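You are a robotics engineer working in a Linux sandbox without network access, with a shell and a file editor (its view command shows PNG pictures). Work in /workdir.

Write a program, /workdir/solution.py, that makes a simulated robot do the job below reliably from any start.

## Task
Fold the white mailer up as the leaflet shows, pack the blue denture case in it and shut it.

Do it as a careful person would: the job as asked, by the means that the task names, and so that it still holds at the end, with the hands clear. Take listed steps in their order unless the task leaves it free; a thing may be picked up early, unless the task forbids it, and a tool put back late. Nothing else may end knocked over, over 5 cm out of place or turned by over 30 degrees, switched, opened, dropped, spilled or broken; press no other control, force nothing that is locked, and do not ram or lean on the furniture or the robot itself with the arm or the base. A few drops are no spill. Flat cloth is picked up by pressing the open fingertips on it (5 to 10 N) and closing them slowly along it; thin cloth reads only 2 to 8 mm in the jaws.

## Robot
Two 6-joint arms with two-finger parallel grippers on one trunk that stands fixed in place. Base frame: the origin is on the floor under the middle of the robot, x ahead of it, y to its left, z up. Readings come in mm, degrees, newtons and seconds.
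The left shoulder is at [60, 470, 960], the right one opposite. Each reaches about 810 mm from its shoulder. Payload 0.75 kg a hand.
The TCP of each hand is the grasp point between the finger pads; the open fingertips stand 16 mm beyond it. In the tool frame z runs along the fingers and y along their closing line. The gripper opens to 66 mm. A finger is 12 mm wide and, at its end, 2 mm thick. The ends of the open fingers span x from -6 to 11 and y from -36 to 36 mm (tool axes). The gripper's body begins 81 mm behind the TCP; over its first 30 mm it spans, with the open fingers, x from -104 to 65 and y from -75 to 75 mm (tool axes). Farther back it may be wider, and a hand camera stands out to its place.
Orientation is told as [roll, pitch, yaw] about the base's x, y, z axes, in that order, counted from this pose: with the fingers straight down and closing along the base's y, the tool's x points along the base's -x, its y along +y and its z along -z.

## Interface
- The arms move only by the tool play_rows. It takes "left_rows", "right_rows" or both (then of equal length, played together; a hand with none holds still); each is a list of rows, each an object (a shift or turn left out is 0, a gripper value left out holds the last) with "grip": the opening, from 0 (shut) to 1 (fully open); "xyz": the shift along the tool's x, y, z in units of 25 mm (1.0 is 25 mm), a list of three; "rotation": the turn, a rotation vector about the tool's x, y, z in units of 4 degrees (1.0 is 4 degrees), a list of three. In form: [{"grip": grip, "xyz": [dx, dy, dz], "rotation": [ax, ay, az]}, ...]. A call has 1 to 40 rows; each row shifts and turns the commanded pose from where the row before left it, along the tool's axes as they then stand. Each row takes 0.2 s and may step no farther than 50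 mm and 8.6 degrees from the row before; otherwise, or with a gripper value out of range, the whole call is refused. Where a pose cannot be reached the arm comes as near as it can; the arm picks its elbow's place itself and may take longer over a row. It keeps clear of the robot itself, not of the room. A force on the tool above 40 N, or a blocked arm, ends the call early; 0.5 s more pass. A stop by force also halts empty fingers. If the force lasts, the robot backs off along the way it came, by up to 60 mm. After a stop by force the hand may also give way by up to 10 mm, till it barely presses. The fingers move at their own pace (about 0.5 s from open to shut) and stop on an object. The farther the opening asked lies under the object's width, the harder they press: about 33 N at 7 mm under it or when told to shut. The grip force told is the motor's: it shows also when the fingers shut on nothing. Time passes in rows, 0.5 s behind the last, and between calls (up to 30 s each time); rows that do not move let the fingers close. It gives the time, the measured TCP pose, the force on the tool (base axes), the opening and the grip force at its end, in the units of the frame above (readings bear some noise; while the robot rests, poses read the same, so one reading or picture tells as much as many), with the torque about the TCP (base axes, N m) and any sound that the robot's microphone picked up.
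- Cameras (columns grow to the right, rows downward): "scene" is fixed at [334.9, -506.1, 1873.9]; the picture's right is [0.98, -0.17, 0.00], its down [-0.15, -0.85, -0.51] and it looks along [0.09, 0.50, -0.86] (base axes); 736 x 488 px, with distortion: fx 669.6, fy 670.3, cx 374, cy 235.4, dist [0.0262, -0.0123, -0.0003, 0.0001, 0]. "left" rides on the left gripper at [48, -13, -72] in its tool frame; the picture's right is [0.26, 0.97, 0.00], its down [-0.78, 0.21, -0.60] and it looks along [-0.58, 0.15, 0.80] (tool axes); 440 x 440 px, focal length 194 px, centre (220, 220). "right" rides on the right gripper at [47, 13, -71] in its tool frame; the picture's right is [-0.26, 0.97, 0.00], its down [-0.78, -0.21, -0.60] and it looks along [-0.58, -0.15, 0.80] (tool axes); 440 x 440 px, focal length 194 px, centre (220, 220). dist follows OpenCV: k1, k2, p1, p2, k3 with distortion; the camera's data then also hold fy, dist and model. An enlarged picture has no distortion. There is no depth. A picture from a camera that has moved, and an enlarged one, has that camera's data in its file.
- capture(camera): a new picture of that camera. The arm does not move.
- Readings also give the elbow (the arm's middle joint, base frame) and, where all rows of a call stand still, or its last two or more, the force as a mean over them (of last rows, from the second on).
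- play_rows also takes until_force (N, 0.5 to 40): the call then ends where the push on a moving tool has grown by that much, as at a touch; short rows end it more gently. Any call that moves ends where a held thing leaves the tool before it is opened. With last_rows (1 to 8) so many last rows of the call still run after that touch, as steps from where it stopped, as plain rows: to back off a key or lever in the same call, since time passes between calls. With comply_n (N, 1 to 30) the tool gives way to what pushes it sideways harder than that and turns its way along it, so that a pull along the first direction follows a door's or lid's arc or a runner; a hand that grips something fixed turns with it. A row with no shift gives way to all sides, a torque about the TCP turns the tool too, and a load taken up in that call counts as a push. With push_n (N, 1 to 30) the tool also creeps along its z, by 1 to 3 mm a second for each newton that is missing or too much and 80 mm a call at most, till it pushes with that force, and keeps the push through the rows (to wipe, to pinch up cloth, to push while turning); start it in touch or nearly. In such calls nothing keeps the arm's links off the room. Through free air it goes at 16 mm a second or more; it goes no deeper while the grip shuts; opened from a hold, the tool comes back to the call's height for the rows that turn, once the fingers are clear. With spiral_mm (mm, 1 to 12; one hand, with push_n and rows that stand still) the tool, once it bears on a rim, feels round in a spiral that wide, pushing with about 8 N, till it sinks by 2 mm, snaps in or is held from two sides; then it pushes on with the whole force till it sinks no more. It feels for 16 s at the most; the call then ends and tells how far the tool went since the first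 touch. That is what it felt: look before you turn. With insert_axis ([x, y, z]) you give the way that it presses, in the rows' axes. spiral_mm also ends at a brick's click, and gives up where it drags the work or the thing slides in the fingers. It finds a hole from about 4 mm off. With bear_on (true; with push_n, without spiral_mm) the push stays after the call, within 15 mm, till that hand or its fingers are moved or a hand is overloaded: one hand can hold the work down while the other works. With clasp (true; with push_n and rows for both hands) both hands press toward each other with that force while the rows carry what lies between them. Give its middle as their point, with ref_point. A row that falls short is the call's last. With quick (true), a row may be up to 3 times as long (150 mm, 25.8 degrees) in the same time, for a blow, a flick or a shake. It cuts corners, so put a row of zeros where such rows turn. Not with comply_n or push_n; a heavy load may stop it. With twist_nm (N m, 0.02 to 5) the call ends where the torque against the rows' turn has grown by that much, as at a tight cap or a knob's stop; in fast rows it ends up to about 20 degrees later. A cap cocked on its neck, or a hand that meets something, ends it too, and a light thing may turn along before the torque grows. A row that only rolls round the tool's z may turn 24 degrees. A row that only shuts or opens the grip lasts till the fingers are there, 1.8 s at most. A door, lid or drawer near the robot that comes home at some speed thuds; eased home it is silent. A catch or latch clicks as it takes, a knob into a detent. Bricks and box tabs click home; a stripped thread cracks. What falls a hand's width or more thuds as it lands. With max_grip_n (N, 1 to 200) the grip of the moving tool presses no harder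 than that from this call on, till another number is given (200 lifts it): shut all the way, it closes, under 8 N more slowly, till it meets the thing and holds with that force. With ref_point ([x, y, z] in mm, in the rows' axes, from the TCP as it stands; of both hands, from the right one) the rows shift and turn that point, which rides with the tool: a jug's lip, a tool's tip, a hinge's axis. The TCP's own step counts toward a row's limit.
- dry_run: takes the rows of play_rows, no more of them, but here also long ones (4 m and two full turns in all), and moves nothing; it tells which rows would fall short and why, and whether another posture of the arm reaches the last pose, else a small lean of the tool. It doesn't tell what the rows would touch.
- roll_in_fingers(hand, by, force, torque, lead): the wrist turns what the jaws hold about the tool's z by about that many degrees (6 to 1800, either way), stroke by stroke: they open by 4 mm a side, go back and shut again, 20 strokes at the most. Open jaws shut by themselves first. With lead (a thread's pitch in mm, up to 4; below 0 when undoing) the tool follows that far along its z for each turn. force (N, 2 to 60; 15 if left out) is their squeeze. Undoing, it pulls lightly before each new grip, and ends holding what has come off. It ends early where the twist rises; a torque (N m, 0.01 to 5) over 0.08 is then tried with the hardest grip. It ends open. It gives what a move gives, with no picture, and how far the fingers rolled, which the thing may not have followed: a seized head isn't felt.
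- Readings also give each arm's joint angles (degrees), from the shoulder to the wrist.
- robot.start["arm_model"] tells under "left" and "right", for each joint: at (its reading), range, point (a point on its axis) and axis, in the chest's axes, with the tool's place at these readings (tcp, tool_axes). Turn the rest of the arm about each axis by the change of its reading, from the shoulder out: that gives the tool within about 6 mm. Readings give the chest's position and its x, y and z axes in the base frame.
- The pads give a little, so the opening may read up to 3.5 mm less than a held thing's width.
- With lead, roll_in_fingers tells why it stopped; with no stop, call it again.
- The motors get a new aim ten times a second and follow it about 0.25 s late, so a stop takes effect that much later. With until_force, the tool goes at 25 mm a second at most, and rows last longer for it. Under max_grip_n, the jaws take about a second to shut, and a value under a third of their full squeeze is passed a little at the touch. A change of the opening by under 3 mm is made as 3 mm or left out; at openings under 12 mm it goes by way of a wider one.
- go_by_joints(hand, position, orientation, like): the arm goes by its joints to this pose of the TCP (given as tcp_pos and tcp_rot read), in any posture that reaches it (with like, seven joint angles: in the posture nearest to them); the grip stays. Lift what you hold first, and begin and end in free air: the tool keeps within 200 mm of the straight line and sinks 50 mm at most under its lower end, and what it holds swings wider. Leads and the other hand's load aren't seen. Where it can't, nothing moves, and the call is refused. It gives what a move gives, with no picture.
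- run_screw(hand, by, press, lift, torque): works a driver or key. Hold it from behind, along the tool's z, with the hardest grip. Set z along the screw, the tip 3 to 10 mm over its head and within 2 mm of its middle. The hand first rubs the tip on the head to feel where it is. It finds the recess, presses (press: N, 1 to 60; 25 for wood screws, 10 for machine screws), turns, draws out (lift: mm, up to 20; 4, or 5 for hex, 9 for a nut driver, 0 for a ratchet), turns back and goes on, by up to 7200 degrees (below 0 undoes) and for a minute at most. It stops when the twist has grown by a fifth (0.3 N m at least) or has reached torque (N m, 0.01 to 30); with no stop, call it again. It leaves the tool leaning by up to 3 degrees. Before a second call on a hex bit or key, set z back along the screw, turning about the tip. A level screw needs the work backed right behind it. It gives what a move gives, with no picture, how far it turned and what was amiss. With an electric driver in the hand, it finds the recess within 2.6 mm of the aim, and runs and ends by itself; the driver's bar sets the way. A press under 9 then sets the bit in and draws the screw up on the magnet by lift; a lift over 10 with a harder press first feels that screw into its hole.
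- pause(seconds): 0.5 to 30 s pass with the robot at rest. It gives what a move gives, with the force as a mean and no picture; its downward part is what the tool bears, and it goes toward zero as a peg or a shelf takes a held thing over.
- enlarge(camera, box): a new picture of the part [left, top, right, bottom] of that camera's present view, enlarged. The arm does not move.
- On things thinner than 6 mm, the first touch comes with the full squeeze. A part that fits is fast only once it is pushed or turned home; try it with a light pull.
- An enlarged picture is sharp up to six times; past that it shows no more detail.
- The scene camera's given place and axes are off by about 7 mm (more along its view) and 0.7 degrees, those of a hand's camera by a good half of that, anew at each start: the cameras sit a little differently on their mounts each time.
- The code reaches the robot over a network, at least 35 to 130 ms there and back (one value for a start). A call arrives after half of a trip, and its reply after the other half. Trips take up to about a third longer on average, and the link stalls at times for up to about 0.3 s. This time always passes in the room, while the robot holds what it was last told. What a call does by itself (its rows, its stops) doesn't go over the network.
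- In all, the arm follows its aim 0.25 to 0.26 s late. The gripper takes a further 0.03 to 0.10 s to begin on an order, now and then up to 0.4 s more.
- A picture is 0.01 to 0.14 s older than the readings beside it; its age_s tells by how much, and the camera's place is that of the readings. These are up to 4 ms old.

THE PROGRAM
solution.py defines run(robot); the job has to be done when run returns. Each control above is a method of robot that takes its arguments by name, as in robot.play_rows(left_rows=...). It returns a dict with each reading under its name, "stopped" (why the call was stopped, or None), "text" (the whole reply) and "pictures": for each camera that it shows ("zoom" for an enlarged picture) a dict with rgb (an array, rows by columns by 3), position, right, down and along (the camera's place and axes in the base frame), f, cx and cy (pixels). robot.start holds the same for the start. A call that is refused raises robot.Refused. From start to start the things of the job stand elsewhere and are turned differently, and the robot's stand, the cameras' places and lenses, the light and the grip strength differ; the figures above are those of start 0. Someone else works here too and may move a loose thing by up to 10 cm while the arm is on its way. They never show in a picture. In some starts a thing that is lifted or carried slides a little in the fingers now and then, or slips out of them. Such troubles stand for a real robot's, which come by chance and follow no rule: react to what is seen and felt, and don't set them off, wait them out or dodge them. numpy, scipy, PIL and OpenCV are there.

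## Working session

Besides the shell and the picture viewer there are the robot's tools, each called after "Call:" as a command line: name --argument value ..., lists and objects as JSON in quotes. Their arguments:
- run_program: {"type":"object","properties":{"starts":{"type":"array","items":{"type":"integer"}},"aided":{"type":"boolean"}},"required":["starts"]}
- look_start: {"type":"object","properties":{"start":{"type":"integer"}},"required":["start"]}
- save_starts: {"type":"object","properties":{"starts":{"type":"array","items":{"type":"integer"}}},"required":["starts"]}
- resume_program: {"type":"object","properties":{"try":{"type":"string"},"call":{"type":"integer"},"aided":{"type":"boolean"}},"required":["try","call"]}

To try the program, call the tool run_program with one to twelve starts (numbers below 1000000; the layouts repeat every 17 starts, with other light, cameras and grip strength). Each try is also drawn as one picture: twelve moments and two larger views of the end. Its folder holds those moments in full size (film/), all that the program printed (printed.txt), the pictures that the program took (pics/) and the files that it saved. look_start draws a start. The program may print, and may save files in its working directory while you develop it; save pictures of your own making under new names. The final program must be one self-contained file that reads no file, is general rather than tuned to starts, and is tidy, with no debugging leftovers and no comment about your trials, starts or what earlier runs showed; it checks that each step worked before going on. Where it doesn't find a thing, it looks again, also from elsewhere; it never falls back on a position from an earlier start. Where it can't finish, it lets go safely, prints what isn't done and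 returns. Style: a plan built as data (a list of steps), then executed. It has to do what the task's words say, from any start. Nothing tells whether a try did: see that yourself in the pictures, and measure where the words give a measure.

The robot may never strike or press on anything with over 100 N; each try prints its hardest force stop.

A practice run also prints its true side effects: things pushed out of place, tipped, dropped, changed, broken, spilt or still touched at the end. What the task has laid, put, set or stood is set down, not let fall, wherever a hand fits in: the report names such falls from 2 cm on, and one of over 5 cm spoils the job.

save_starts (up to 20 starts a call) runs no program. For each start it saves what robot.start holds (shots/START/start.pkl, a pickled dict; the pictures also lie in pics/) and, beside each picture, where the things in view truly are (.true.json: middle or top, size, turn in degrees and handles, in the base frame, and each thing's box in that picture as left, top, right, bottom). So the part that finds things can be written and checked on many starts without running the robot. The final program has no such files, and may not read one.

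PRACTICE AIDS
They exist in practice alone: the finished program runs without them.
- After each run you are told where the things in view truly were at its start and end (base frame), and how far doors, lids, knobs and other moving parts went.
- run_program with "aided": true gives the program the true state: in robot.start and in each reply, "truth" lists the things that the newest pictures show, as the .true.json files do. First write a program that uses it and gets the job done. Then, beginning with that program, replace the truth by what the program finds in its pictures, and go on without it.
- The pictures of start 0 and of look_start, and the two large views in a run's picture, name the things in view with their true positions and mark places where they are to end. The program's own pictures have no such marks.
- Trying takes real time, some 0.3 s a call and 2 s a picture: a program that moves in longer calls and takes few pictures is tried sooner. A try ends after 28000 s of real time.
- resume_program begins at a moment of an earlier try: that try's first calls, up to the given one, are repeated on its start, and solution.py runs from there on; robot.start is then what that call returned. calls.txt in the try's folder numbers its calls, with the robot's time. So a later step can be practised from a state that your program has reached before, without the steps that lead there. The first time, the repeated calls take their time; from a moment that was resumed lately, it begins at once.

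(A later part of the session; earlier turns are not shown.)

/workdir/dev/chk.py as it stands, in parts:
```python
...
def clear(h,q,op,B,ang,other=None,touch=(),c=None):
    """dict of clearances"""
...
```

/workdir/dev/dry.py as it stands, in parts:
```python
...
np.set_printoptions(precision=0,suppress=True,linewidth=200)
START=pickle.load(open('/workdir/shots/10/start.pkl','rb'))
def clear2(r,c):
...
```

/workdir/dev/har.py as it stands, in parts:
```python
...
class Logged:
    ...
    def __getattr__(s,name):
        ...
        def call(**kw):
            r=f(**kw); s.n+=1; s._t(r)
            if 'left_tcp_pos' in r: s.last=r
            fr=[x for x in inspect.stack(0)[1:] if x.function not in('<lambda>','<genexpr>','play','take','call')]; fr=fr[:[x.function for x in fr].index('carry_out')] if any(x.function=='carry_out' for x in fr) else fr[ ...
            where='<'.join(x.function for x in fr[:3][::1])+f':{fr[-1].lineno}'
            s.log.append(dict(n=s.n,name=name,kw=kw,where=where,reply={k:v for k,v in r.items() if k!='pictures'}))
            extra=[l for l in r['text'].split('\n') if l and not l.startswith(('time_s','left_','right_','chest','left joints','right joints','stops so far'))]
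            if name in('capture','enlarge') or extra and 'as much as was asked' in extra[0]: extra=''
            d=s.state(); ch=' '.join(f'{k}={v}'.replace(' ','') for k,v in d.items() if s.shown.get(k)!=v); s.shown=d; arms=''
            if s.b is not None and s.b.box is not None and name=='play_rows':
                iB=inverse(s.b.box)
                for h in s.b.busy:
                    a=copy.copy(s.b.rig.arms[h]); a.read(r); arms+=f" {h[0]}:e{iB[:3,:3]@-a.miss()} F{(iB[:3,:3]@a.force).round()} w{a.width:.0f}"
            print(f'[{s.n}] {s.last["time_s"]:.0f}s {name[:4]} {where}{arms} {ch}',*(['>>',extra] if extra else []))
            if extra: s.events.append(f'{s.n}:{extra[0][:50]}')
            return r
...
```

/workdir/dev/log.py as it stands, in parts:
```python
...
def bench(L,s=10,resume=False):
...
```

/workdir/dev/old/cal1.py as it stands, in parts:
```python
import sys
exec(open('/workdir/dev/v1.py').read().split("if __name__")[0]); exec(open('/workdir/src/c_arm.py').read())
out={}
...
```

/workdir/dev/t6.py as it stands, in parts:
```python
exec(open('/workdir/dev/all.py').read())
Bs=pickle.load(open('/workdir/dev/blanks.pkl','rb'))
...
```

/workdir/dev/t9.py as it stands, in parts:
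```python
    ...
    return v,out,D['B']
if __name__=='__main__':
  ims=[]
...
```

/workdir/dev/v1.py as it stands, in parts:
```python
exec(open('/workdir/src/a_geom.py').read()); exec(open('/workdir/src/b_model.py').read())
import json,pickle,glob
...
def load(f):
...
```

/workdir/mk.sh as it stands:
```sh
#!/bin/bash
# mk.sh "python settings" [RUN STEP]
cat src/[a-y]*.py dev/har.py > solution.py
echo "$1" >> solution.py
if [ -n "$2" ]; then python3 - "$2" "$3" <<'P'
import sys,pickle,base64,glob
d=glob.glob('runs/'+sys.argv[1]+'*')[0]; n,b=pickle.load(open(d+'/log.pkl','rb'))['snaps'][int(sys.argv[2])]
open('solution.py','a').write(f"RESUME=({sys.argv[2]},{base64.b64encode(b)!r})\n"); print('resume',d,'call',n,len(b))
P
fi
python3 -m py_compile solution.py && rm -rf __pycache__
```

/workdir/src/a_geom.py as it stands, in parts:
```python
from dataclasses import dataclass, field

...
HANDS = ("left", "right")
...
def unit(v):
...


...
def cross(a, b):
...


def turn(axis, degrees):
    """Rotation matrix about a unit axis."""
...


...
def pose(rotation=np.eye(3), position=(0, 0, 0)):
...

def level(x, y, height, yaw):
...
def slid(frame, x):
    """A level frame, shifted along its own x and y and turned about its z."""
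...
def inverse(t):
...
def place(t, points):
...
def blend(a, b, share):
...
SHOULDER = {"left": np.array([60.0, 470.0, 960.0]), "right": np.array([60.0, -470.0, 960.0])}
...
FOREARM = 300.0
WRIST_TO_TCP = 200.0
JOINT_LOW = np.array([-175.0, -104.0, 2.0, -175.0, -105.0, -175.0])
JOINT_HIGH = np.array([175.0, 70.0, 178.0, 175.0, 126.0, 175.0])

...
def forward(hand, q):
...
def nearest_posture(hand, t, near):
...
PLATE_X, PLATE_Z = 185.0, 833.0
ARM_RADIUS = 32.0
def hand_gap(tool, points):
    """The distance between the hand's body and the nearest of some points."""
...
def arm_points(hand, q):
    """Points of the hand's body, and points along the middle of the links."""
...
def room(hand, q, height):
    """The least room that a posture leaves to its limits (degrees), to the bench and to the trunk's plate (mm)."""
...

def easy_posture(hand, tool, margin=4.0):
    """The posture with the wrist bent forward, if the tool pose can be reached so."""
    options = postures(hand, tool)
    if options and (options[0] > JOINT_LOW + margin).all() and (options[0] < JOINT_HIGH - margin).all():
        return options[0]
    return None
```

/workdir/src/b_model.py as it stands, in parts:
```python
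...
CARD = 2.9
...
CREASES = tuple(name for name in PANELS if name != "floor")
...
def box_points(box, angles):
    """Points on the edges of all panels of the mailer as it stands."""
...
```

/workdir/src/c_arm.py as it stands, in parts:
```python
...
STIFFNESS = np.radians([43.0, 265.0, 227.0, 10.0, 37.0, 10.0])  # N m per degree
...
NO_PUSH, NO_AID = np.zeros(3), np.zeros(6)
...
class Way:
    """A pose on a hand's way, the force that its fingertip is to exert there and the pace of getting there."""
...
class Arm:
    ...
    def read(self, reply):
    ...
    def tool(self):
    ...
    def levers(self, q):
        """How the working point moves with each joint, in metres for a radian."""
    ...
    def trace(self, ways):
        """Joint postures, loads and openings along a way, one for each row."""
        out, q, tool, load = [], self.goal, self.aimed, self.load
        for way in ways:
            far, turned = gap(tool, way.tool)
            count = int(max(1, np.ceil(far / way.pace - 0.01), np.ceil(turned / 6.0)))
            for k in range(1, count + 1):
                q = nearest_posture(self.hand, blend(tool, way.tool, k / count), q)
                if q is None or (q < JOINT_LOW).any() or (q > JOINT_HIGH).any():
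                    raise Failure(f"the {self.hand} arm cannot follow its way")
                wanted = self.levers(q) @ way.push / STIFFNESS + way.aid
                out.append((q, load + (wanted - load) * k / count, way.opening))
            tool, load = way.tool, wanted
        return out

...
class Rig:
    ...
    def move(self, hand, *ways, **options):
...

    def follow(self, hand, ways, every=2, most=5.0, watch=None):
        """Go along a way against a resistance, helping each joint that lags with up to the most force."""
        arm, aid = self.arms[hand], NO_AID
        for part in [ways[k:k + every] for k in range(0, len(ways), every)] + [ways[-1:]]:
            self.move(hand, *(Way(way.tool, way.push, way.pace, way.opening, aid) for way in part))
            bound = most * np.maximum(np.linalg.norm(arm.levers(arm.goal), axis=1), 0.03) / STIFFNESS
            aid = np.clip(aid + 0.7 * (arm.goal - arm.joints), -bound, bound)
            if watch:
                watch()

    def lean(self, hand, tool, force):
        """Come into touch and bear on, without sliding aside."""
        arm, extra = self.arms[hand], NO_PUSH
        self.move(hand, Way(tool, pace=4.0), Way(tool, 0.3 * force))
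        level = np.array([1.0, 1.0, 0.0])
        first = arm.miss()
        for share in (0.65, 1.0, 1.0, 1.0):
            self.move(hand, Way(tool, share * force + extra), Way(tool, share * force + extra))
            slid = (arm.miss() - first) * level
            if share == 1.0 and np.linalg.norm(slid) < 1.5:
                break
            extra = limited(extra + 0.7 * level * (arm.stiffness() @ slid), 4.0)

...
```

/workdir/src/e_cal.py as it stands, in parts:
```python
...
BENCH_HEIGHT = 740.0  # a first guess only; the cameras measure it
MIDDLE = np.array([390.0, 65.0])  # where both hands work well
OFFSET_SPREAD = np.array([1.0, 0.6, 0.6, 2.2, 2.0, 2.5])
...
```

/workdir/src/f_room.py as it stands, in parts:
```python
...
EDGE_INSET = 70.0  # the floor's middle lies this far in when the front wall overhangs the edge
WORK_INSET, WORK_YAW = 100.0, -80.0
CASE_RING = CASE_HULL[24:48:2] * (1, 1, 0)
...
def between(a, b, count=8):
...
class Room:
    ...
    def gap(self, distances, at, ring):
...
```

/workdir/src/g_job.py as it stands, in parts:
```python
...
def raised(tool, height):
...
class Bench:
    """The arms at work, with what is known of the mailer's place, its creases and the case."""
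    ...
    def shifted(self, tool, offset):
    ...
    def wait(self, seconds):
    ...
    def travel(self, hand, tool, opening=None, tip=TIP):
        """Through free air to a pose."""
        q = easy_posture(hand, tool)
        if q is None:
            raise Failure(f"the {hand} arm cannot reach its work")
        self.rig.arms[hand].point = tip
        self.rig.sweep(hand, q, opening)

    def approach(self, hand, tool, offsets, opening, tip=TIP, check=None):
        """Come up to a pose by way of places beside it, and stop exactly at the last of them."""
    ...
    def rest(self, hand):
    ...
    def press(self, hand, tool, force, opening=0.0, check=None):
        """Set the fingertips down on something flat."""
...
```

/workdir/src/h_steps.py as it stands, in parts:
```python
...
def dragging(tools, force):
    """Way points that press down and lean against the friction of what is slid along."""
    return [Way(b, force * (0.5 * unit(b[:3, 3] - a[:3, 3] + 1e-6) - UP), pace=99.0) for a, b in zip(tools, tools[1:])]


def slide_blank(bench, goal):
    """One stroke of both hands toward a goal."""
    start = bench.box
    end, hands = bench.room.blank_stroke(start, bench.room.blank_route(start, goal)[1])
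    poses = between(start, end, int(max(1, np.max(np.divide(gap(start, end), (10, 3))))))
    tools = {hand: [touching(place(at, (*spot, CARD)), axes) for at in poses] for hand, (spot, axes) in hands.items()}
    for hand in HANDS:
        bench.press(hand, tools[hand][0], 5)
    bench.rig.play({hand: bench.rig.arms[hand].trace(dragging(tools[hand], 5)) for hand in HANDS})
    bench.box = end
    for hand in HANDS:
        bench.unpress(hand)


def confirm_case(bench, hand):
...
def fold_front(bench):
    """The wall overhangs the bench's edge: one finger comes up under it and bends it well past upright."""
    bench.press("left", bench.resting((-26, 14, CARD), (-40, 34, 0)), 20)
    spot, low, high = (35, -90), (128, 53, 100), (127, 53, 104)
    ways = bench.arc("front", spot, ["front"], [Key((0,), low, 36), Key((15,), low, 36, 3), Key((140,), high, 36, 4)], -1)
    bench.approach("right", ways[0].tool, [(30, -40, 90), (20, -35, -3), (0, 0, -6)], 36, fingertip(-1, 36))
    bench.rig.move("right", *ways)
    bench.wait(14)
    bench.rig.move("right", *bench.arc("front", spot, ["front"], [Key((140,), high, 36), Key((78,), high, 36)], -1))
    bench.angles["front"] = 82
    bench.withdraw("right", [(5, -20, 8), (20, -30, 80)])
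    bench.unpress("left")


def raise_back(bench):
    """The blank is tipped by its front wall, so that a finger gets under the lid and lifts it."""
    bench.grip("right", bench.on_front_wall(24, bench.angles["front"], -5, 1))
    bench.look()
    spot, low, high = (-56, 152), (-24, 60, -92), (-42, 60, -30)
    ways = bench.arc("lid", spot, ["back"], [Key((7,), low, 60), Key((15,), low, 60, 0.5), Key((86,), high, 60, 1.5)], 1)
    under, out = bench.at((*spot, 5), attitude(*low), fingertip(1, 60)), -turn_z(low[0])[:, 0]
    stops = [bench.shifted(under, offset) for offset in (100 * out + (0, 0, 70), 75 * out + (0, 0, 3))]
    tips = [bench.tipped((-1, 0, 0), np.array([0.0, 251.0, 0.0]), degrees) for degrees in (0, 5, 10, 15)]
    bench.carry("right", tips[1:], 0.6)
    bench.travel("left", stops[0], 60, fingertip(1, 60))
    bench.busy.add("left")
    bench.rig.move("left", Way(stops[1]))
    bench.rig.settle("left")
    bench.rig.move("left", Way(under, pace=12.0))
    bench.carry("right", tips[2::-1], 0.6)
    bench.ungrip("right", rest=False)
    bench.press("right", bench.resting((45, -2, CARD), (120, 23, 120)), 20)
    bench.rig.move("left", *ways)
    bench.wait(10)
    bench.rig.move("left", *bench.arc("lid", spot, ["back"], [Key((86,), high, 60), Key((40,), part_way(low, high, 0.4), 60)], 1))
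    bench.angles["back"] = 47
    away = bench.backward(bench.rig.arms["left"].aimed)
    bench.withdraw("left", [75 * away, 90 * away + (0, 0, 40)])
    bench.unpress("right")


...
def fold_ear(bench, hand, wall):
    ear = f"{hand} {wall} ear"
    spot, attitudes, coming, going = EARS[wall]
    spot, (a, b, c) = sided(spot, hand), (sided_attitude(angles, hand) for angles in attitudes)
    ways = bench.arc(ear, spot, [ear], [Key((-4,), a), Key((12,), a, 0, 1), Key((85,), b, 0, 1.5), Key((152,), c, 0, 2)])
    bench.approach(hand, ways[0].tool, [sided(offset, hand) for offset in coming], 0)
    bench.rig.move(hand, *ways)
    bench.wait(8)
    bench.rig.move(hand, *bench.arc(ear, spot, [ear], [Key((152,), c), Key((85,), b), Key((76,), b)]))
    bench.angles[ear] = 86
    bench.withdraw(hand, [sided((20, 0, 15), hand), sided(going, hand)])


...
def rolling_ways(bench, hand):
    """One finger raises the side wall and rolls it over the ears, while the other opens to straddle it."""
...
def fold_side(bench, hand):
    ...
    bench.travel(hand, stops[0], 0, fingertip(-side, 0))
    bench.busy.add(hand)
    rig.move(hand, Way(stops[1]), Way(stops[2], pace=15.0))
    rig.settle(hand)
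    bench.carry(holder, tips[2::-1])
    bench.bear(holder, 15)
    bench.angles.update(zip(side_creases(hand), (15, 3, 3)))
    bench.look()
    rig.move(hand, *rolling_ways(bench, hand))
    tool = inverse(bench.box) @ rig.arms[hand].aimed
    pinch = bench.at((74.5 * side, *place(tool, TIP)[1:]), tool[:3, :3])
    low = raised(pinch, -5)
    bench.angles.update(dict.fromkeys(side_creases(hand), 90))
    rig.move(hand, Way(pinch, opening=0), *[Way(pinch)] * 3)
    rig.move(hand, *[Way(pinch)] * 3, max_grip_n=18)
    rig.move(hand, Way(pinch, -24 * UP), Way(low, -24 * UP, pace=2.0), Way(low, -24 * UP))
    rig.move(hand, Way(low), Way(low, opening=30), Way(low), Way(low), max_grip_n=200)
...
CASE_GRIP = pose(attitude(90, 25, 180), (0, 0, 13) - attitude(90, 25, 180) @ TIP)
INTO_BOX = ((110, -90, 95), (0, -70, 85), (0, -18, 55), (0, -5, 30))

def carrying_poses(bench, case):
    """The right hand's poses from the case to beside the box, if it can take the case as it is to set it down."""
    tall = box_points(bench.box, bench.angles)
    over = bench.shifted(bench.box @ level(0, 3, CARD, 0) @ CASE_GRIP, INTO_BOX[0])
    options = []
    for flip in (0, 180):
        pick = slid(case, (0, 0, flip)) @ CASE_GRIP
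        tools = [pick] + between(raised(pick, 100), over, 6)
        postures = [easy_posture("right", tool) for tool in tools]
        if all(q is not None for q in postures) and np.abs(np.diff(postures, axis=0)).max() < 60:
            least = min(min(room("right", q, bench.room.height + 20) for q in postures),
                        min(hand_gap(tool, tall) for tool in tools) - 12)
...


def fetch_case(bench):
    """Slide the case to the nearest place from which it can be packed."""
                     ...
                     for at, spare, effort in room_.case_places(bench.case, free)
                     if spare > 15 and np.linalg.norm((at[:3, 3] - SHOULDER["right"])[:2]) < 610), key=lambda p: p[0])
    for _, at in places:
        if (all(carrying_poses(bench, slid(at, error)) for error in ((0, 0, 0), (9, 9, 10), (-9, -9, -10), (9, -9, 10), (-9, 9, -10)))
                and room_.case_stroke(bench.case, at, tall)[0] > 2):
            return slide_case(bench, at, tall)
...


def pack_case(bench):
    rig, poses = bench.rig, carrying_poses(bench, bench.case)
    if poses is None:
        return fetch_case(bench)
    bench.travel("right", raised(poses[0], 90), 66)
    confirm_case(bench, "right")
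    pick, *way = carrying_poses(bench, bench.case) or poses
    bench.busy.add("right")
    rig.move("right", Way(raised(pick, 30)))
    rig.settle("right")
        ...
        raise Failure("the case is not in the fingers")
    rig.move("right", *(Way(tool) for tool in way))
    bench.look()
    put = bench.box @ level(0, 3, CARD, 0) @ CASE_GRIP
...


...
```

```bash
cd /workdir && export OMP_NUM_THREADS=1 OPENBLAS_NUM_THREADS=1 && python3 - <<'E'
import re
s=open('src/a_geom.py').read()
s=s.replace('''def easy_posture(hand''','''def within_reach(hand, tool, point):
    """The tool pose itself or, where the arm is too short for it, the same leant a little about its working point."""
    pivot = place(tool, point)
    axis = unit(cross(tool[:3, 2], pivot - SHOULDER[hand]))
    for degrees in np.arange(0.0, 16.0, 0.5):
        r = turn(axis, degrees)
        leant = pose(r, pivot - r @ pivot) @ tool
        if np.linalg.norm(leant[:3, 3] - WRIST_TO_TCP * leant[:3, 2] - SHOULDER[hand]) < WRIST_REACH:
            return leant
    return tool


def easy_posture(hand''')
s=s.replace("WRIST_TO_TCP = 200.0\n","WRIST_TO_TCP = 200.0\nWRIST_REACH = 600.0\n")
open('src/a_geom.py','w').write(s)
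s=open('src/c_arm.py').read()
s=s.replace("q = nearest_posture(self.hand, blend(tool, way.tool, k / count), q)","q = nearest_posture(self.hand, within_reach(self.hand, blend(tool, way.tool, k / count), self.point), q)")
a=s.index("    def follow(self"); b=s.index("    def lean(self")
s=s[:a]+'''    def follow(self, hand, ways, every=2, most=5.0):
        self.follow_together({hand: ways}, every, most)

    def follow_together(self, ways, every=2, most=5.0):
        """Go along ways against a resistance, helping each joint that lags with up to the most force."""
        aids, count = dict.fromkeys(ways, NO_AID), len(next(iter(ways.values())))
        for first in [*range(0, count, every), count - 1]:
            self.play({hand: self.arms[hand].trace([replace(way, aid=aids[hand]) for way in ways[hand][first:first + every]])
                       for hand in ways})
            for hand in ways:
                arm = self.arms[hand]
                bound = most * np.maximum(np.linalg.norm(arm.levers(arm.goal), axis=1), 0.03) / STIFFNESS
                aids[hand] = np.clip(aids[hand] + 0.7 * (arm.goal - arm.joints), -bound, bound)

'''+s[b:]
open('src/c_arm.py','w').write(s)
s=open('src/a_geom.py').read(); open('src/a_geom.py','w').write(s.replace("import dataclass, field","import dataclass, field, replace"))
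s=open('src/g_job.py').read()
s=s.replace("        q = easy_posture(hand, tool)\n","        q = easy_posture(hand, within_reach(hand, tool, tip))\n")
open('src/g_job.py','w').write(s)
s=open('src/h_steps.py').read()
s=s.replace("force * (0.5 * unit(","force * (0.3 * unit(")
s=s.replace('bench.rig.play({hand: bench.rig.arms[hand].trace(dragging(tools[hand], 5)) for hand in HANDS})','bench.rig.follow_together({hand: dragging(tools[hand], 6) for hand in HANDS}, 3, 3)')
s=s.replace("bench.press(hand, tools[hand][0], 5)","bench.press(hand, tools[hand][0], 6)")
s=s.replace('bench.rig.move("right", *ways)','bench.rig.follow("right", ways, 3, 4)').replace('bench.rig.move("left", *ways)','bench.rig.follow("left", ways, 3, 4)').replace('    bench.rig.move(hand, *ways)\n    bench.wait(8)','    bench.rig.follow(hand, ways, 2, 4)\n    bench.wait(8)')
s=s.replace("    rig.move(hand, *rolling_ways(bench, hand))","    rig.follow(hand, rolling_ways(bench, hand), 3, 3)")
open('src/h_steps.py','w').write(s)
s=open('src/f_room.py').read()
s=s.replace("WORK_INSET, WORK_YAW = 100.0, -80.0","WORK_INSET, WORK_YAW = 84.0, -80.0")
open('src/f_room.py','w').write(s)
s=open('src/e_cal.py').read(); open('src/e_cal.py','w').write(s.replace("MIDDLE = np.array([390.0, 65.0])","MIDDLE = np.array([385.0, 55.0])"))
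s=open('dev/har.py').read()
s=s.replace("where='<'.join(x.function for x in fr[:3][::1])+f':{fr[-1].lineno}'","fr=[x for x in fr if x.function not in('act','move','dev_close','dev_track','close_up','follow_together','sweep','dev_cal')]; where='<'.join(x.function for x in fr[:2])")
open('dev/har.py','w').write(s)
E
cat > dev/pp.sh <<'E'
#!/bin/bash
# pp.sh RUN firststep laststep : compact log
d=$(ls -d runs/$1* | head -1)
sed -n "/==== $2 /,/==== $(( ${3:-$2} + 1 )) /p" $d/printed.txt | grep -v -E "^ *$|settle<| enla | capt |rest[^=]*$|travel[^=]*$|approach[^=]*$" | sed -E 's/ [0-9]+s (play|paus) / /; s/  +/ /g; s/\[ /[/g; s/\. / /g; s/\.\]/]/g; s/ w0//g' | ( [ -n "$4" ] && sed -E "s/ $4:e\[[^]]*\] F\[[^]]*\]( w[0-9]+)?//" || cat ) | cut -c1-200
E
cat > dev/mock.py <<'E'
exec(open('/workdir/dev/all.py').read()); import inspect,copy
class Robot:
    class Refused(Exception): pass
    start=pickle.load(open('/workdir/shots/10/start.pkl','rb'))
    def pause(s,**k): return None
class MRig(Rig):
    def take(s,r): return r
    def play(s,traces,**o):
        for h,t in traces.items():
            a=s.arms[h]; w=[x.function for x in inspect.stack(0)[1:8] if x.function not in('play','move','sweep','follow_together','<genexpr>')]
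            for q,l,op in t:
                a.goal=q; a.load=l; a.reading=q-a.offsets
                if op is not None: a.opening=op; a.width=max(op,56 if 'pack_case' in w else 0)
                body,links=arm_points(h,q); offp=lambda p:np.maximum(p[:,0]-PLATE_X,p[:,2]-PLATE_Z).min()
                m=dict(lim=min((q-JOINT_LOW).min(),(JOINT_HIGH-q).min()),q3=q[2],q5=q[4],plate=min(offp(body),offp(links[:10])-ARM_RADIUS),bench=body[:,2].min()-740)
                for k,v in m.items():
                    if v<s.m.get((h[0],k),(1e9,))[0]: s.m[h[0],k]=(v,'<'.join(w[:2]))
    def settle(s,*a): pass
real_wr=within_reach; LEAN=[0]
def within_reach(h,t,p):
    r=real_wr(h,t,p); LEAN[0]=max(LEAN[0],gap(r,t)[1]); return r
def mock(box,angles={},case=None):
    b=Bench.__new__(Bench); b.rig=MRig(Robot()); b.rig.m={}; b.box=box; b.case=case; b.angles={**dict.fromkeys(CREASES,0.),**angles}; b.busy=set(); b.look=lambda *a:None; b.see_case=lambda h:True
    for a in b.rig.arms.values(): a.goal=a.reading=a.home
    b.room=type('R',(),dict(height=740.,work=level(385,55,740,-80)))(); return b
def trial(b,f,*a):
    b.rig.m={}; LEAN[0]=0
    try: f(b,*a); r=''
    except Failure as e: r='FAIL '+str(e); b.busy.clear()
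    lim=dict(lim=8,q3=20,q5=10,plate=15,bench=8)
    print(f'  {f.__name__:14}',*a,f'lean {LEAN[0]:.0f}',*[f'{h}.{k}={v:.0f}({w})' for (h,k),(v,w) in b.rig.m.items() if v<lim[k]],r)
def edge_steps(b):
    for f in(fold_front,raise_back,fold_back,carry_to_work): trial(b,f)
def work_steps(b):
    for h in HANDS: trial(b,fold_ears,h)
    for h in HANDS: trial(b,fold_side,h)
    trial(b,fold_tuck); b.case=level(480,-110,740,20); trial(b,pack_case); b.case=b.box@level(0,3,CARD,0); trial(b,turn_case)
    for h in HANDS: trial(b,fold_wing,h)
    trial(b,shut_lid)
if __name__=='__main__':
    for p in[(350,15),(372,72),(340,-20)]: print('edge',p); edge_steps(mock(level(*p,740,-45)))
    for p in[(385,55,-80),(397,67,-80),(405,78,-75),(405,78,-85),(375,45,-80)]: print('work',p); work_steps(mock(level(p[0],p[1],740,p[2]),dict(front=80,back=82)))
E
python3 dev/mock.py
```

```text
edge (350, 15)
  fold_front     lean 0 r.bench=-16(approach<fold_front) 
  raise_back     lean 0 
  fold_back      lean 0 
  carry_to_work  lean 0 
edge (372, 72)
  fold_front     lean 0 r.bench=-16(approach<fold_front) 
  raise_back     lean 0 
  fold_back      lean 0 
  carry_to_work  lean 0 
edge (340, -20)
  fold_front     lean 0 r.bench=-16(approach<fold_front) 
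  raise_back     lean 0 
  fold_back      lean 0 
  carry_to_work  lean 0 
work (385, 55, -80)
  fold_ears      left lean 0 l.plate=10(approach<fold_ear) 
  fold_ears      right lean 0 
  fold_side      left lean 0 
  fold_side      right lean 0 
  fold_tuck      lean 0 Traceback (most recent call last):
  File "/workdir/dev/mock.py", line 42, in <module>
    for p in[(385,55,-80),(397,67,-80),(405,78,-75),(405,78,-85),(375,45,-80)]: print('work',p); work_steps(mock(level(p[0],p[1],740,p[2]),dict(front=80,back=82)))
                                                                                                 ~~~~~~~~~~^^^^^^^^^^^^^^^^^^^^^^^^^^^^^^^^^^^^^^^^^^^^^^^^^^^^^^^^
  File "/workdir/dev/mock.py", line 37, in work_steps
    trial(b,fold_tuck); b.case=level(480,-110,740,20); trial(b,pack_case); b.case=b.box@level(0,3,CARD,0); trial(b,turn_case)
                                                       ~~~~~^^^^^^^^^^^^^
  File "/workdir/dev/mock.py", line 28, in trial
    try: f(b,*a); r=''
         ~^^^^^^
  File "/workdir/src/h_steps.py", line 291, in pack_case
    return fetch_case(bench)
  File "/workdir/src/h_steps.py", line 277, in fetch_case
    free = np.minimum(room_.free, clearance(room_.chart, blank_cover(room_.chart, [bench.box], ["floor", "back"])))
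                      ^^^^^^^^^^
AttributeError: 'R' object has no attribute 'free'
```

```bash
cd /workdir && export OMP_NUM_THREADS=1 OPENBLAS_NUM_THREADS=1 && cat > /tmp/c.py <<'E'
__name__='x'; exec(open('/workdir/dev/mock.py').read())
ang=dict(front=90,back=90,lid=-13,tuck=64,**{f'{h} {k}':90 for h in HANDS for k in('outer','top','inner','front ear','back ear')})
b=mock(level(390,62,740,-80),ang)
tall=box_points(b.box,b.angles); over=b.shifted(b.box@level(0,3,CARD,0)@CASE_GRIP,INTO_BOX[0]); print(easy_posture('right',over),hand_gap(over,tall))
for Y in range(-40,-221,-30):
    print(Y,*[''.join('#' if carrying_poses(b,level(X,Y,740,yaw)) else '.' for yaw in range(-90,90,15)) for X in range(420,661,40)])
case=level(480,-110,740,20)
for flip in(0,180):
    pick=slid(case,(0,0,flip))@CASE_GRIP; tools=[pick]+between(raised(pick,100),over,6)
    for t in tools: q=easy_posture('right',t); print(flip,q,q is not None and round(room('right',q,760)),round(hand_gap(t,tall)))
E
python3 /tmp/c.py
```

```text
[  66.5   24.1   99.2  -29.2   46.2 -105. ] 107.2546536487173
-40 ............ ............ ............ ............ ............ ............ ............
-70 ............ ............ ............ ............ ............ ............ ............
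-100 ###.......## ###........# ..#......... ............ ##.......... .#.......... ............
-130 ###......### ###........# ###......... ##........## ##.........# ##.......... ............
-160 ###......### ###.......## ###......### ##........## ##........## ##.........# .#..........
-190 ####..###### ###.#..##### ##......#### ##.......### ##........## ##........## ##..........
-220 ############ #####..##### ##...#..#### ##.....##### ##......#### ##.......### ##.........#
0 [31.  51.  70.1 29.5 57.5 85.2] 19 52
0 [31.  41.6 67.4 26.5 68.3 91.6] 28 77
0 [ 34.6  33.6  82.1  26.6  53.8 107.3] 36 70
0 [ 39.6  27.6  92.7  22.6  41.5 128.3] 35 71
0 [ 45.9  23.7  99.6  11.   32.8 157.9] 17 82
0 [  53.    21.8  102.9   -7.9   30.9 -164.4] 11 97
0 [  60.1   22.   102.6  -23.1   36.4 -130.1] 30 102
0 [  66.5   24.1   99.2  -29.2   46.2 -105. ] 40 107
180 None False 0
180 [ 49.2  62.1  27.9 -22.1 101.8 -63.1] 8 0
180 [ 52.5  50.2  51.1 -23.6  87.5 -68. ] 20 12
180 [ 55.6  42.8  65.2 -25.3  77.4 -74.2] 27 19
180 [ 58.7  36.9  76.2 -27.   68.6 -80.9] 33 40
180 [ 61.5  32.   85.2 -28.4  60.6 -88.1] 38 69
180 [ 64.2  27.7  92.8 -29.2  53.1 -96. ] 42 92
180 [  66.5   24.1   99.2  -29.2   46.2 -105. ] 40 107
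```

```bash
cd /workdir && export OMP_NUM_THREADS=1 OPENBLAS_NUM_THREADS=1 && python3 - <<'E'
s=open('src/h_steps.py').read()
a=s.index("def carrying_poses"); b=s.index("def fetch_case")
s=s[:a]+'''def case_grip(bench, case, tall):
    """The right hand's pose for taking the case just as it is to set it down; None if it cannot."""
    over = bench.shifted(bench.box @ level(0, 3, CARD, 0) @ CASE_GRIP, INTO_BOX[0])
    options = []
    for flip in (0, 180):
        pick = slid(case, (0, 0, flip)) @ CASE_GRIP
        low, high, end = (easy_posture("right", tool) for tool in (pick, raised(pick, 100), over))
        if low is not None and high is not None and end is not None and np.abs(low - high).max() < 60:
            postures = [low, *np.linspace(high, end, 9)]
            least = min(min(room("right", q, bench.room.height + 20), hand_gap(forward("right", q), tall) - 12) for q in postures)
            options += [(0.1 * abs(high[5] - end[5]) - 5 * min(least, 12), pick)] * bool(least > 2)
    return min(options, key=lambda o: o[0])[1] if options else None


'''+s[b:]
s=s.replace('''        if (all(carrying_poses(bench, slid(at, error)) for error in ((0, 0, 0), (9, 9, 10), (-9, -9, -10), (9, -9, 10), (-9, 9, -10)))
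''','''        if (all(case_grip(bench, slid(at, error), tall) is not None
                for error in ((0, 0, 0), (6, 6, 6), (-6, -6, -6), (6, -6, 6), (-6, 6, -6)))
''')
s=s.replace('''    rig, poses = bench.rig, carrying_poses(bench, bench.case)
    if poses is None:
        return fetch_case(bench)
    bench.travel("right", raised(poses[0], 90), 66)
    confirm_case(bench, "right")
    pick, *way = carrying_poses(bench, bench.case) or poses
''','''    rig, case = bench.rig, bench.case
    pick = case_grip(bench, case, box_points(bench.box, bench.angles))
    if pick is None:
        return fetch_case(bench)
    bench.travel("right", raised(pick, 100), 66)
    confirm_case(bench, "right")
    pick = bench.case @ inverse(case) @ pick
''')
s=s.replace('''    rig.move("right", *(Way(tool) for tool in way))
''','''    rig.move("right", Way(raised(pick, 100)))
    bench.travel("right", bench.shifted(bench.box @ level(0, 3, CARD, 0) @ CASE_GRIP, INTO_BOX[0]))
''')
open('src/h_steps.py','w').write(s)
E
cat > /tmp/c.py <<'E'
__name__='x'; exec(open('/workdir/dev/mock.py').read())
ang=dict(front=90,back=90,lid=-13,tuck=64,**{f'{h} {k}':90 for h in HANDS for k in('outer','top','inner','front ear','back ear')})
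b=mock(level(390,62,740,-80),ang); tall=box_points(b.box,b.angles)
for Y in range(-40,-221,-30):
    print(Y,*[''.join('#' if case_grip(b,level(X,Y,740,yaw),tall) is not None else '.' for yaw in range(-90,90,15)) for X in range(420,661,40)])
E
python3 /tmp/c.py; python3 dev/mock.py | tail -n +16 | grep -v "lean 0 $"
```

```text
-40 ......#..... ............ ............ ............ ............ ............ ............
-70 ....#####... ....###..... ......##.... ....###..... ....#....... ............ ............
-100 ###.######## ###.######## ..#.#####... ...#####.... ...###...... ............ ............
-130 ###.######## ###.######## ##########.. ##.######..# ##.####....# ...##....... ............
-160 ############ ############ ############ ##.######.## ##.#####..## ##.###.....# .#.#........
-190 ############ ############ ##.######### ##.######### ##.#####..## ##.###....## ##.##.......
-220 ############ ############ ##.######### ##.######### ##.######### #######..### #####......#
work (385, 55, -80)
  fold_ears      left lean 0 l.plate=10(approach<fold_ear) 
work (397, 67, -80)
  fold_ears      right lean 0 r.lim=4(approach<fold_ear) 
  pack_case      lean 0 r.lim=8(pack_case<trial) 
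work (405, 78, -75)
  fold_ears      left lean 0 l.plate=12(approach<fold_ear) 
  fold_ears      right lean 3 r.lim=5(travel<approach) FAIL the right arm cannot follow its way
  fold_side      left lean 0 r.lim=6(travel<approach) 
  fold_tuck      lean 1 r.lim=5(grip<fold_tuck) 
  pack_case      lean 0 r.lim=6(pack_case<trial) 
  fold_wing      right lean 4 r.lim=0(approach<fold_wing) 
work (405, 78, -85)
  fold_ears      right lean 0 r.lim=7(approach<fold_ear) 
  pack_case      lean 0 r.lim=0(pack_case<trial) 
  turn_case      lean 0 l.lim=3(approach<turn_case) 
work (375, 45, -80)
  fold_ears      left lean 0 l.plate=1(approach<fold_ear) 
  fold_wing      right lean 0 l.plate=13(approach<hold_case) 
```

```bash
cd /workdir && export OMP_NUM_THREADS=1 OPENBLAS_NUM_THREADS=1 && python3 - <<'E'
s=open('src/a_geom.py').read()
s=s.replace('''        if np.linalg.norm(leant[:3, 3] - WRIST_TO_TCP * leant[:3, 2] - SHOULDER[hand]) < WRIST_REACH:
''','''        if any(q[1] < JOINT_HIGH[1] - 4.5 and q[2] > 20 for q in postures(hand, leant)):
''').replace("WRIST_REACH = 600.0\n","")
open('src/a_geom.py','w').write(s)
s=open('src/h_steps.py').read()
s=s.replace('[:2]) < 610)','[:2]) < 665)')
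open('src/h_steps.py','w').write(s)
s=open('src/e_cal.py').read(); open('src/e_cal.py','w').write(s.replace("MIDDLE = np.array([385.0, 55.0])","MIDDLE = np.array([388.0, 52.0])"))
E
python3 dev/mock.py | tail -n +16 | grep -v "lean 0 $"; ./mk.sh ""
```

```text
work (385, 55, -80)
  fold_ears      left lean 0 l.plate=10(approach<fold_ear) 
work (397, 67, -80)
  fold_ears      right lean 0 r.lim=5(approach<fold_ear) 
  pack_case      lean 0 r.lim=8(pack_case<trial) 
work (405, 78, -75)
  fold_ears      left lean 0 l.plate=12(approach<fold_ear) 
  fold_ears      right lean 10 r.lim=5(follow<fold_ear) 
  fold_tuck      lean 1 r.lim=5(grip<fold_tuck) 
  pack_case      lean 0 r.lim=6(pack_case<trial) 
  fold_wing      right lean 6 r.lim=5(follow<fold_wing) 
work (405, 78, -85)
  fold_ears      right lean 0 r.lim=7(approach<fold_ear) 
  pack_case      lean 3 r.lim=5(pack_case<trial) 
  turn_case      lean 0 l.lim=3(approach<turn_case) 
work (375, 45, -80)
  fold_ears      left lean 0 l.plate=1(approach<fold_ear) 
  fold_wing      right lean 0 l.plate=13(approach<hold_case) 
```

Call:
run_program --starts '[16,0]' --aided true

```text
start 16: the program ran to its end; ended at 1122 s after 670 calls; force stops 0; side effects: none; picture: runs/052_start16/film.png
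truly, at the start (base frame, mm): white mailer middle [307.0, 134.0, 741.0], turned -51.0 degrees; blue denture case middle [498.0, 41.0, 754.0], turned -58.0 degrees; white mailer inside top [310.0, 136.0, 743.0], turned -51.0 degrees; white mailer right front ear middle [308.0, 10.0, 741.0], turned to -0.0 degrees (shut 90.0, open 0.0); white mailer right inner wall middle [409.0, 6.0, 741.0], turned to -0.0 degrees (shut 90.0, open 0.0); white mailer right wall top middle [391.0, 28.0, 741.0], turned to -0.0 degrees (shut 90.0, open 0.0); white mailer right outer wall middle [372.0, 52.0, 741.0], turned to -0.0 degrees (shut 90.0, open 0.0); white mailer left lid wing middle [374.0, 298.0, 741.0], turned to 0.0 degrees (shut 90.0, open 0.0); white mailer front wall middle [246.0, 85.0, 741.0], turned to 0.0 degrees (shut 90.0, open 0.0); white mailer right back ear middle [427.0, 106.0, 741.0], turned to 0.0 degrees (shut 90.0, open 0.0); white mailer left back ear middle [306.0, 258.0, 741.0], turned to 0.0 degrees (shut 90.0, open 0.0); white mailer lid middle [427.0, 230.0, 741.0], turned to -0.0 degrees (shut 90.0, open 0.0); white mailer tuck flap middle [484.0, 276.0, 741.0], turned to -0.0 degrees (shut 90.0, open 0.0); leaflet middle [622.0, 383.0, 873.0], turned -49.0 degrees; white mailer back wall middle [368.0, 183.0, 741.0], turned to -0.0 degrees (shut 90.0, open 0.0); white mailer left wall top middle [222.0, 239.0, 741.0], turned to -0.0 degrees (shut 90.0, open 0.0)
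truly, at the end (base frame, mm): white mailer middle [342.0, 68.0, 741.0], turned -75.0 degrees; blue denture case middle [335.0, 68.0, 757.0], turned -53.0 degrees; white mailer inside top [346.0, 69.0, 743.0], turned -75.0 degrees; white mailer left lid wing middle [376.0, 166.0, 845.0], turned to 4.2 degrees (shut 90.0, open 0.0); white mailer tuck flap middle [389.0, 80.0, 905.0], turned to 65.7 degrees (shut 90.0, open 0.0); white mailer left wall top middle [322.0, 140.0, 794.0], turned to 94.2 degrees (shut 90.0, open 0.0); white mailer lid middle [400.0, 83.0, 844.0], turned to -8.7 degrees (shut 90.0, open 0.0); white mailer left outer wall middle [321.0, 144.0, 768.0], turned to 89.5 degrees (shut 90.0, open 0.0); white mailer left inner wall middle [323.0, 137.0, 768.0], turned to 85.0 degrees (shut 90.0, open 0.0); white mailer left front ear middle [294.0, 133.0, 767.0], turned to 89.4 degrees (shut 90.0, open 0.0); leaflet middle [622.0, 383.0, 873.0], turned -49.0 degrees; white mailer back wall middle [392.0, 81.0, 768.0], turned to 89.5 degrees (shut 90.0, open 0.0); white mailer front wall middle [292.0, 54.0, 768.0], turned to 89.5 degrees (shut 90.0, open 0.0); white mailer right lid wing middle [422.0, 0.0, 844.0], turned to -0.8 degrees (shut 90.0, open 0.0); white mailer right wall top middle [361.0, -5.0, 794.0], turned to 94.2 degrees (shut 90.0, open 0.0)
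truly, parts that move: white mailer right front ear turns from 90 (shut) to 0 (open) degrees: -0 at the start, -0.2 to 153.1 on the way, 89.4 at the end; white mailer right inner wall turns from 90 (shut) to 0 (open) degrees: -0 at the start, -0 to 109.4 on the way, 85 at the end; white mailer right wall top turns from 90 (shut) to 0 (open) degrees: -0 at the start, -0.2 to 98.6 on the way, 94.2 at the end; white mailer right outer wall turns from 90 (shut) to 0 (open) degrees: -0 at the start, -0 to 90.5 on the way, 89.5 at the end; white mailer left lid wing turns from 90 (shut) to 0 (open) degrees: 0 at the start, 0 to 14.5 on the way, 4.2 at the end; white mailer front wall turns from 90 (shut) to 0 (open) degrees: 0 at the start, 0 to 134.2 on the way, 89.5 at the end; white mailer right back ear turns from 90 (shut) to 0 (open) degrees: 0 at the start, -6.9 to 149.2 on the way, 89.4 at the end; white mailer left back ear turns from 90 (shut) to 0 (open) degrees: 0 at the start, -6.9 to 148.6 on the way, 89.4 at the end
                                                                                                                                                                                                                                                                                                                                                                                                                                                                                                                                                                                                                                                                                                                                                                                                                                                                                                                                                                                                                                                                                                                                                                                                                                                                                                                                                                                                              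                                                                                                                                                                                                                                                                                                                                                                                                                                                                                                                                                                                                                                                                                                                                                                                                                                                                                                                                                                                
0@0 1@2 2@56 3@59 4@79x2 5@121 6@156 7@183 8@219 9@244 10@259 11@310 12@364 13@420 14@468 15@512x5 16@633 FAILED turn the case along the box: the case is not in the box | calls 670 t 1122 cpu 36 |

start 0: the program ran to its end; ended at 841 s after 506 calls; force stops 0; side effects: none; picture: runs/052_start0/film.png
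truly, at the start (base frame, mm): white mailer middle [382.0, 44.0, 741.0], turned -44.0 degrees; blue denture case middle [635.0, -128.0, 754.0], turned -31.0 degrees; white mailer inside top [384.0, 47.0, 743.0], turned -44.0 degrees; white mailer left outer wall middle [306.0, 117.0, 741.0], turned to -0.0 degrees (shut 90.0, open 0.0); white mailer left front ear middle [259.0, 57.0, 741.0], turned to -0.0 degrees (shut 90.0, open 0.0); white mailer left wall top middle [285.0, 138.0, 741.0], turned to -0.0 degrees (shut 90.0, open 0.0); white mailer left inner wall middle [264.0, 158.0, 741.0], turned to -0.0 degrees (shut 90.0, open 0.0); white mailer left back ear middle [365.0, 166.0, 741.0], turned to 0.0 degrees (shut 90.0, open 0.0); white mailer front wall middle [327.0, -12.0, 741.0], turned to 0.0 degrees (shut 90.0, open 0.0); white mailer back wall middle [436.0, 100.0, 741.0], turned to -0.0 degrees (shut 90.0, open 0.0); white mailer left lid wing middle [428.0, 215.0, 741.0], turned to 0.0 degrees (shut 90.0, open 0.0); white mailer right front ear middle [398.0, -79.0, 741.0], turned to -0.0 degrees (shut 90.0, open 0.0); white mailer right outer wall middle [457.0, -30.0, 741.0], turned to -0.0 degrees (shut 90.0, open 0.0); white mailer lid middle [489.0, 154.0, 741.0], turned to -0.0 degrees (shut 90.0, open 0.0); white mailer right back ear middle [505.0, 31.0, 741.0], turned to 0.0 degrees (shut 90.0, open 0.0); white mailer right wall top middle [478.0, -50.0, 741.0], turned to -0.0 degrees (shut 90.0, open 0.0)
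truly, at the end (base frame, mm): white mailer middle [394.0, 57.0, 741.0], turned -76.0 degrees; blue denture case middle [635.0, -128.0, 754.0], turned -31.0 degrees; white mailer inside top [398.0, 58.0, 743.0], turned -76.0 degrees; white mailer left lid wing middle [444.0, 158.0, 843.0], turned to 3.6 degrees (shut 90.0, open 0.0); white mailer left inner wall middle [364.0, 179.0, 782.0], turned to 66.4 degrees (shut 90.0, open 0.0); white mailer tuck flap middle [480.0, 78.0, 913.0], turned to 0.0 degrees (shut 90.0, open 0.0); white mailer left wall top middle [362.0, 186.0, 756.0], turned to 32.4 degrees (shut 90.0, open 0.0); white mailer left back ear middle [410.0, 138.0, 771.0], turned to 88.7 degrees (shut 90.0, open 0.0); white mailer left front ear middle [343.0, 123.0, 770.0], turned to 88.2 degrees (shut 90.0, open 0.0); white mailer left outer wall middle [369.0, 158.0, 747.0], turned to 12.9 degrees (shut 90.0, open 0.0); white mailer lid middle [465.0, 74.0, 842.0], turned to 0.0 degrees (shut 90.0, open 0.0); leaflet middle [673.0, 336.0, 873.0], turned -55.0 degrees; white mailer back wall middle [449.0, 70.0, 768.0], turned to 77.7 degrees (shut 90.0, open 0.0); white mailer front wall middle [340.0, 44.0, 767.0], turned to 80.7 degrees (shut 90.0, open 0.0); white mailer right lid wing middle [485.0, -9.0, 843.0], turned to 0.0 degrees (shut 90.0, open 0.0)
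truly, parts that move: white mailer left outer wall turns from 90 (shut) to 0 (open) degrees: -0 at the start, -0.1 to 90.6 on the way, 12.9 at the end; white mailer left front ear turns from 90 (shut) to 0 (open) degrees: -0 at the start, -2.1 to 154.4 on the way, 88.2 at the end; white mailer left wall top turns from 90 (shut) to 0 (open) degrees: -0 at the start, -0 to 71.1 on the way, 32.4 at the end; white mailer left inner wall turns from 90 (shut) to 0 (open) degrees: -0 at the start, -0 to 129.1 on the way, 66.4 at the end; white mailer left back ear turns from 90 (shut) to 0 (open) degrees: 0 at the start, -7.1 to 150.4 on the way, 88.7 at the end; white mailer front wall turns from 90 (shut) to 0 (open) degrees: 0 at the start, 0 to 135.4 on the way, 80.7 at the end; white mailer back wall turns from 90 (shut) to 0 (open) degrees: -0 at the start, -0 to 139.6 on the way, 77.7 at the end; white mailer left lid wing turns from 90 (shut) to 0 (open) degrees: 0 at the start, 0 to 14.7 on the way, 3.6 at the end
                                                                                                                                                                                                                                                                                                                                                                                                                                                                                                                                                                                                                                                                                                                                                                                                                                                                                                                                                                                                                                                                                                                                                                                                                                                                                                                                                                                                                      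                                                                                                                                                                                                                                                                                                                                                                                                                                                                                                                                                                                                                                                                                                                                                                                                                                                                                                                                                                                                            
0@0 1@2 2@55 3@58x0 4@61 5@82 6@115 7@142 8@179 9@205 10@220 11@276 12@332x3 FAILED roll the left wall over its ears: it did not hold | calls 506 t 840 cpu 27 |
```

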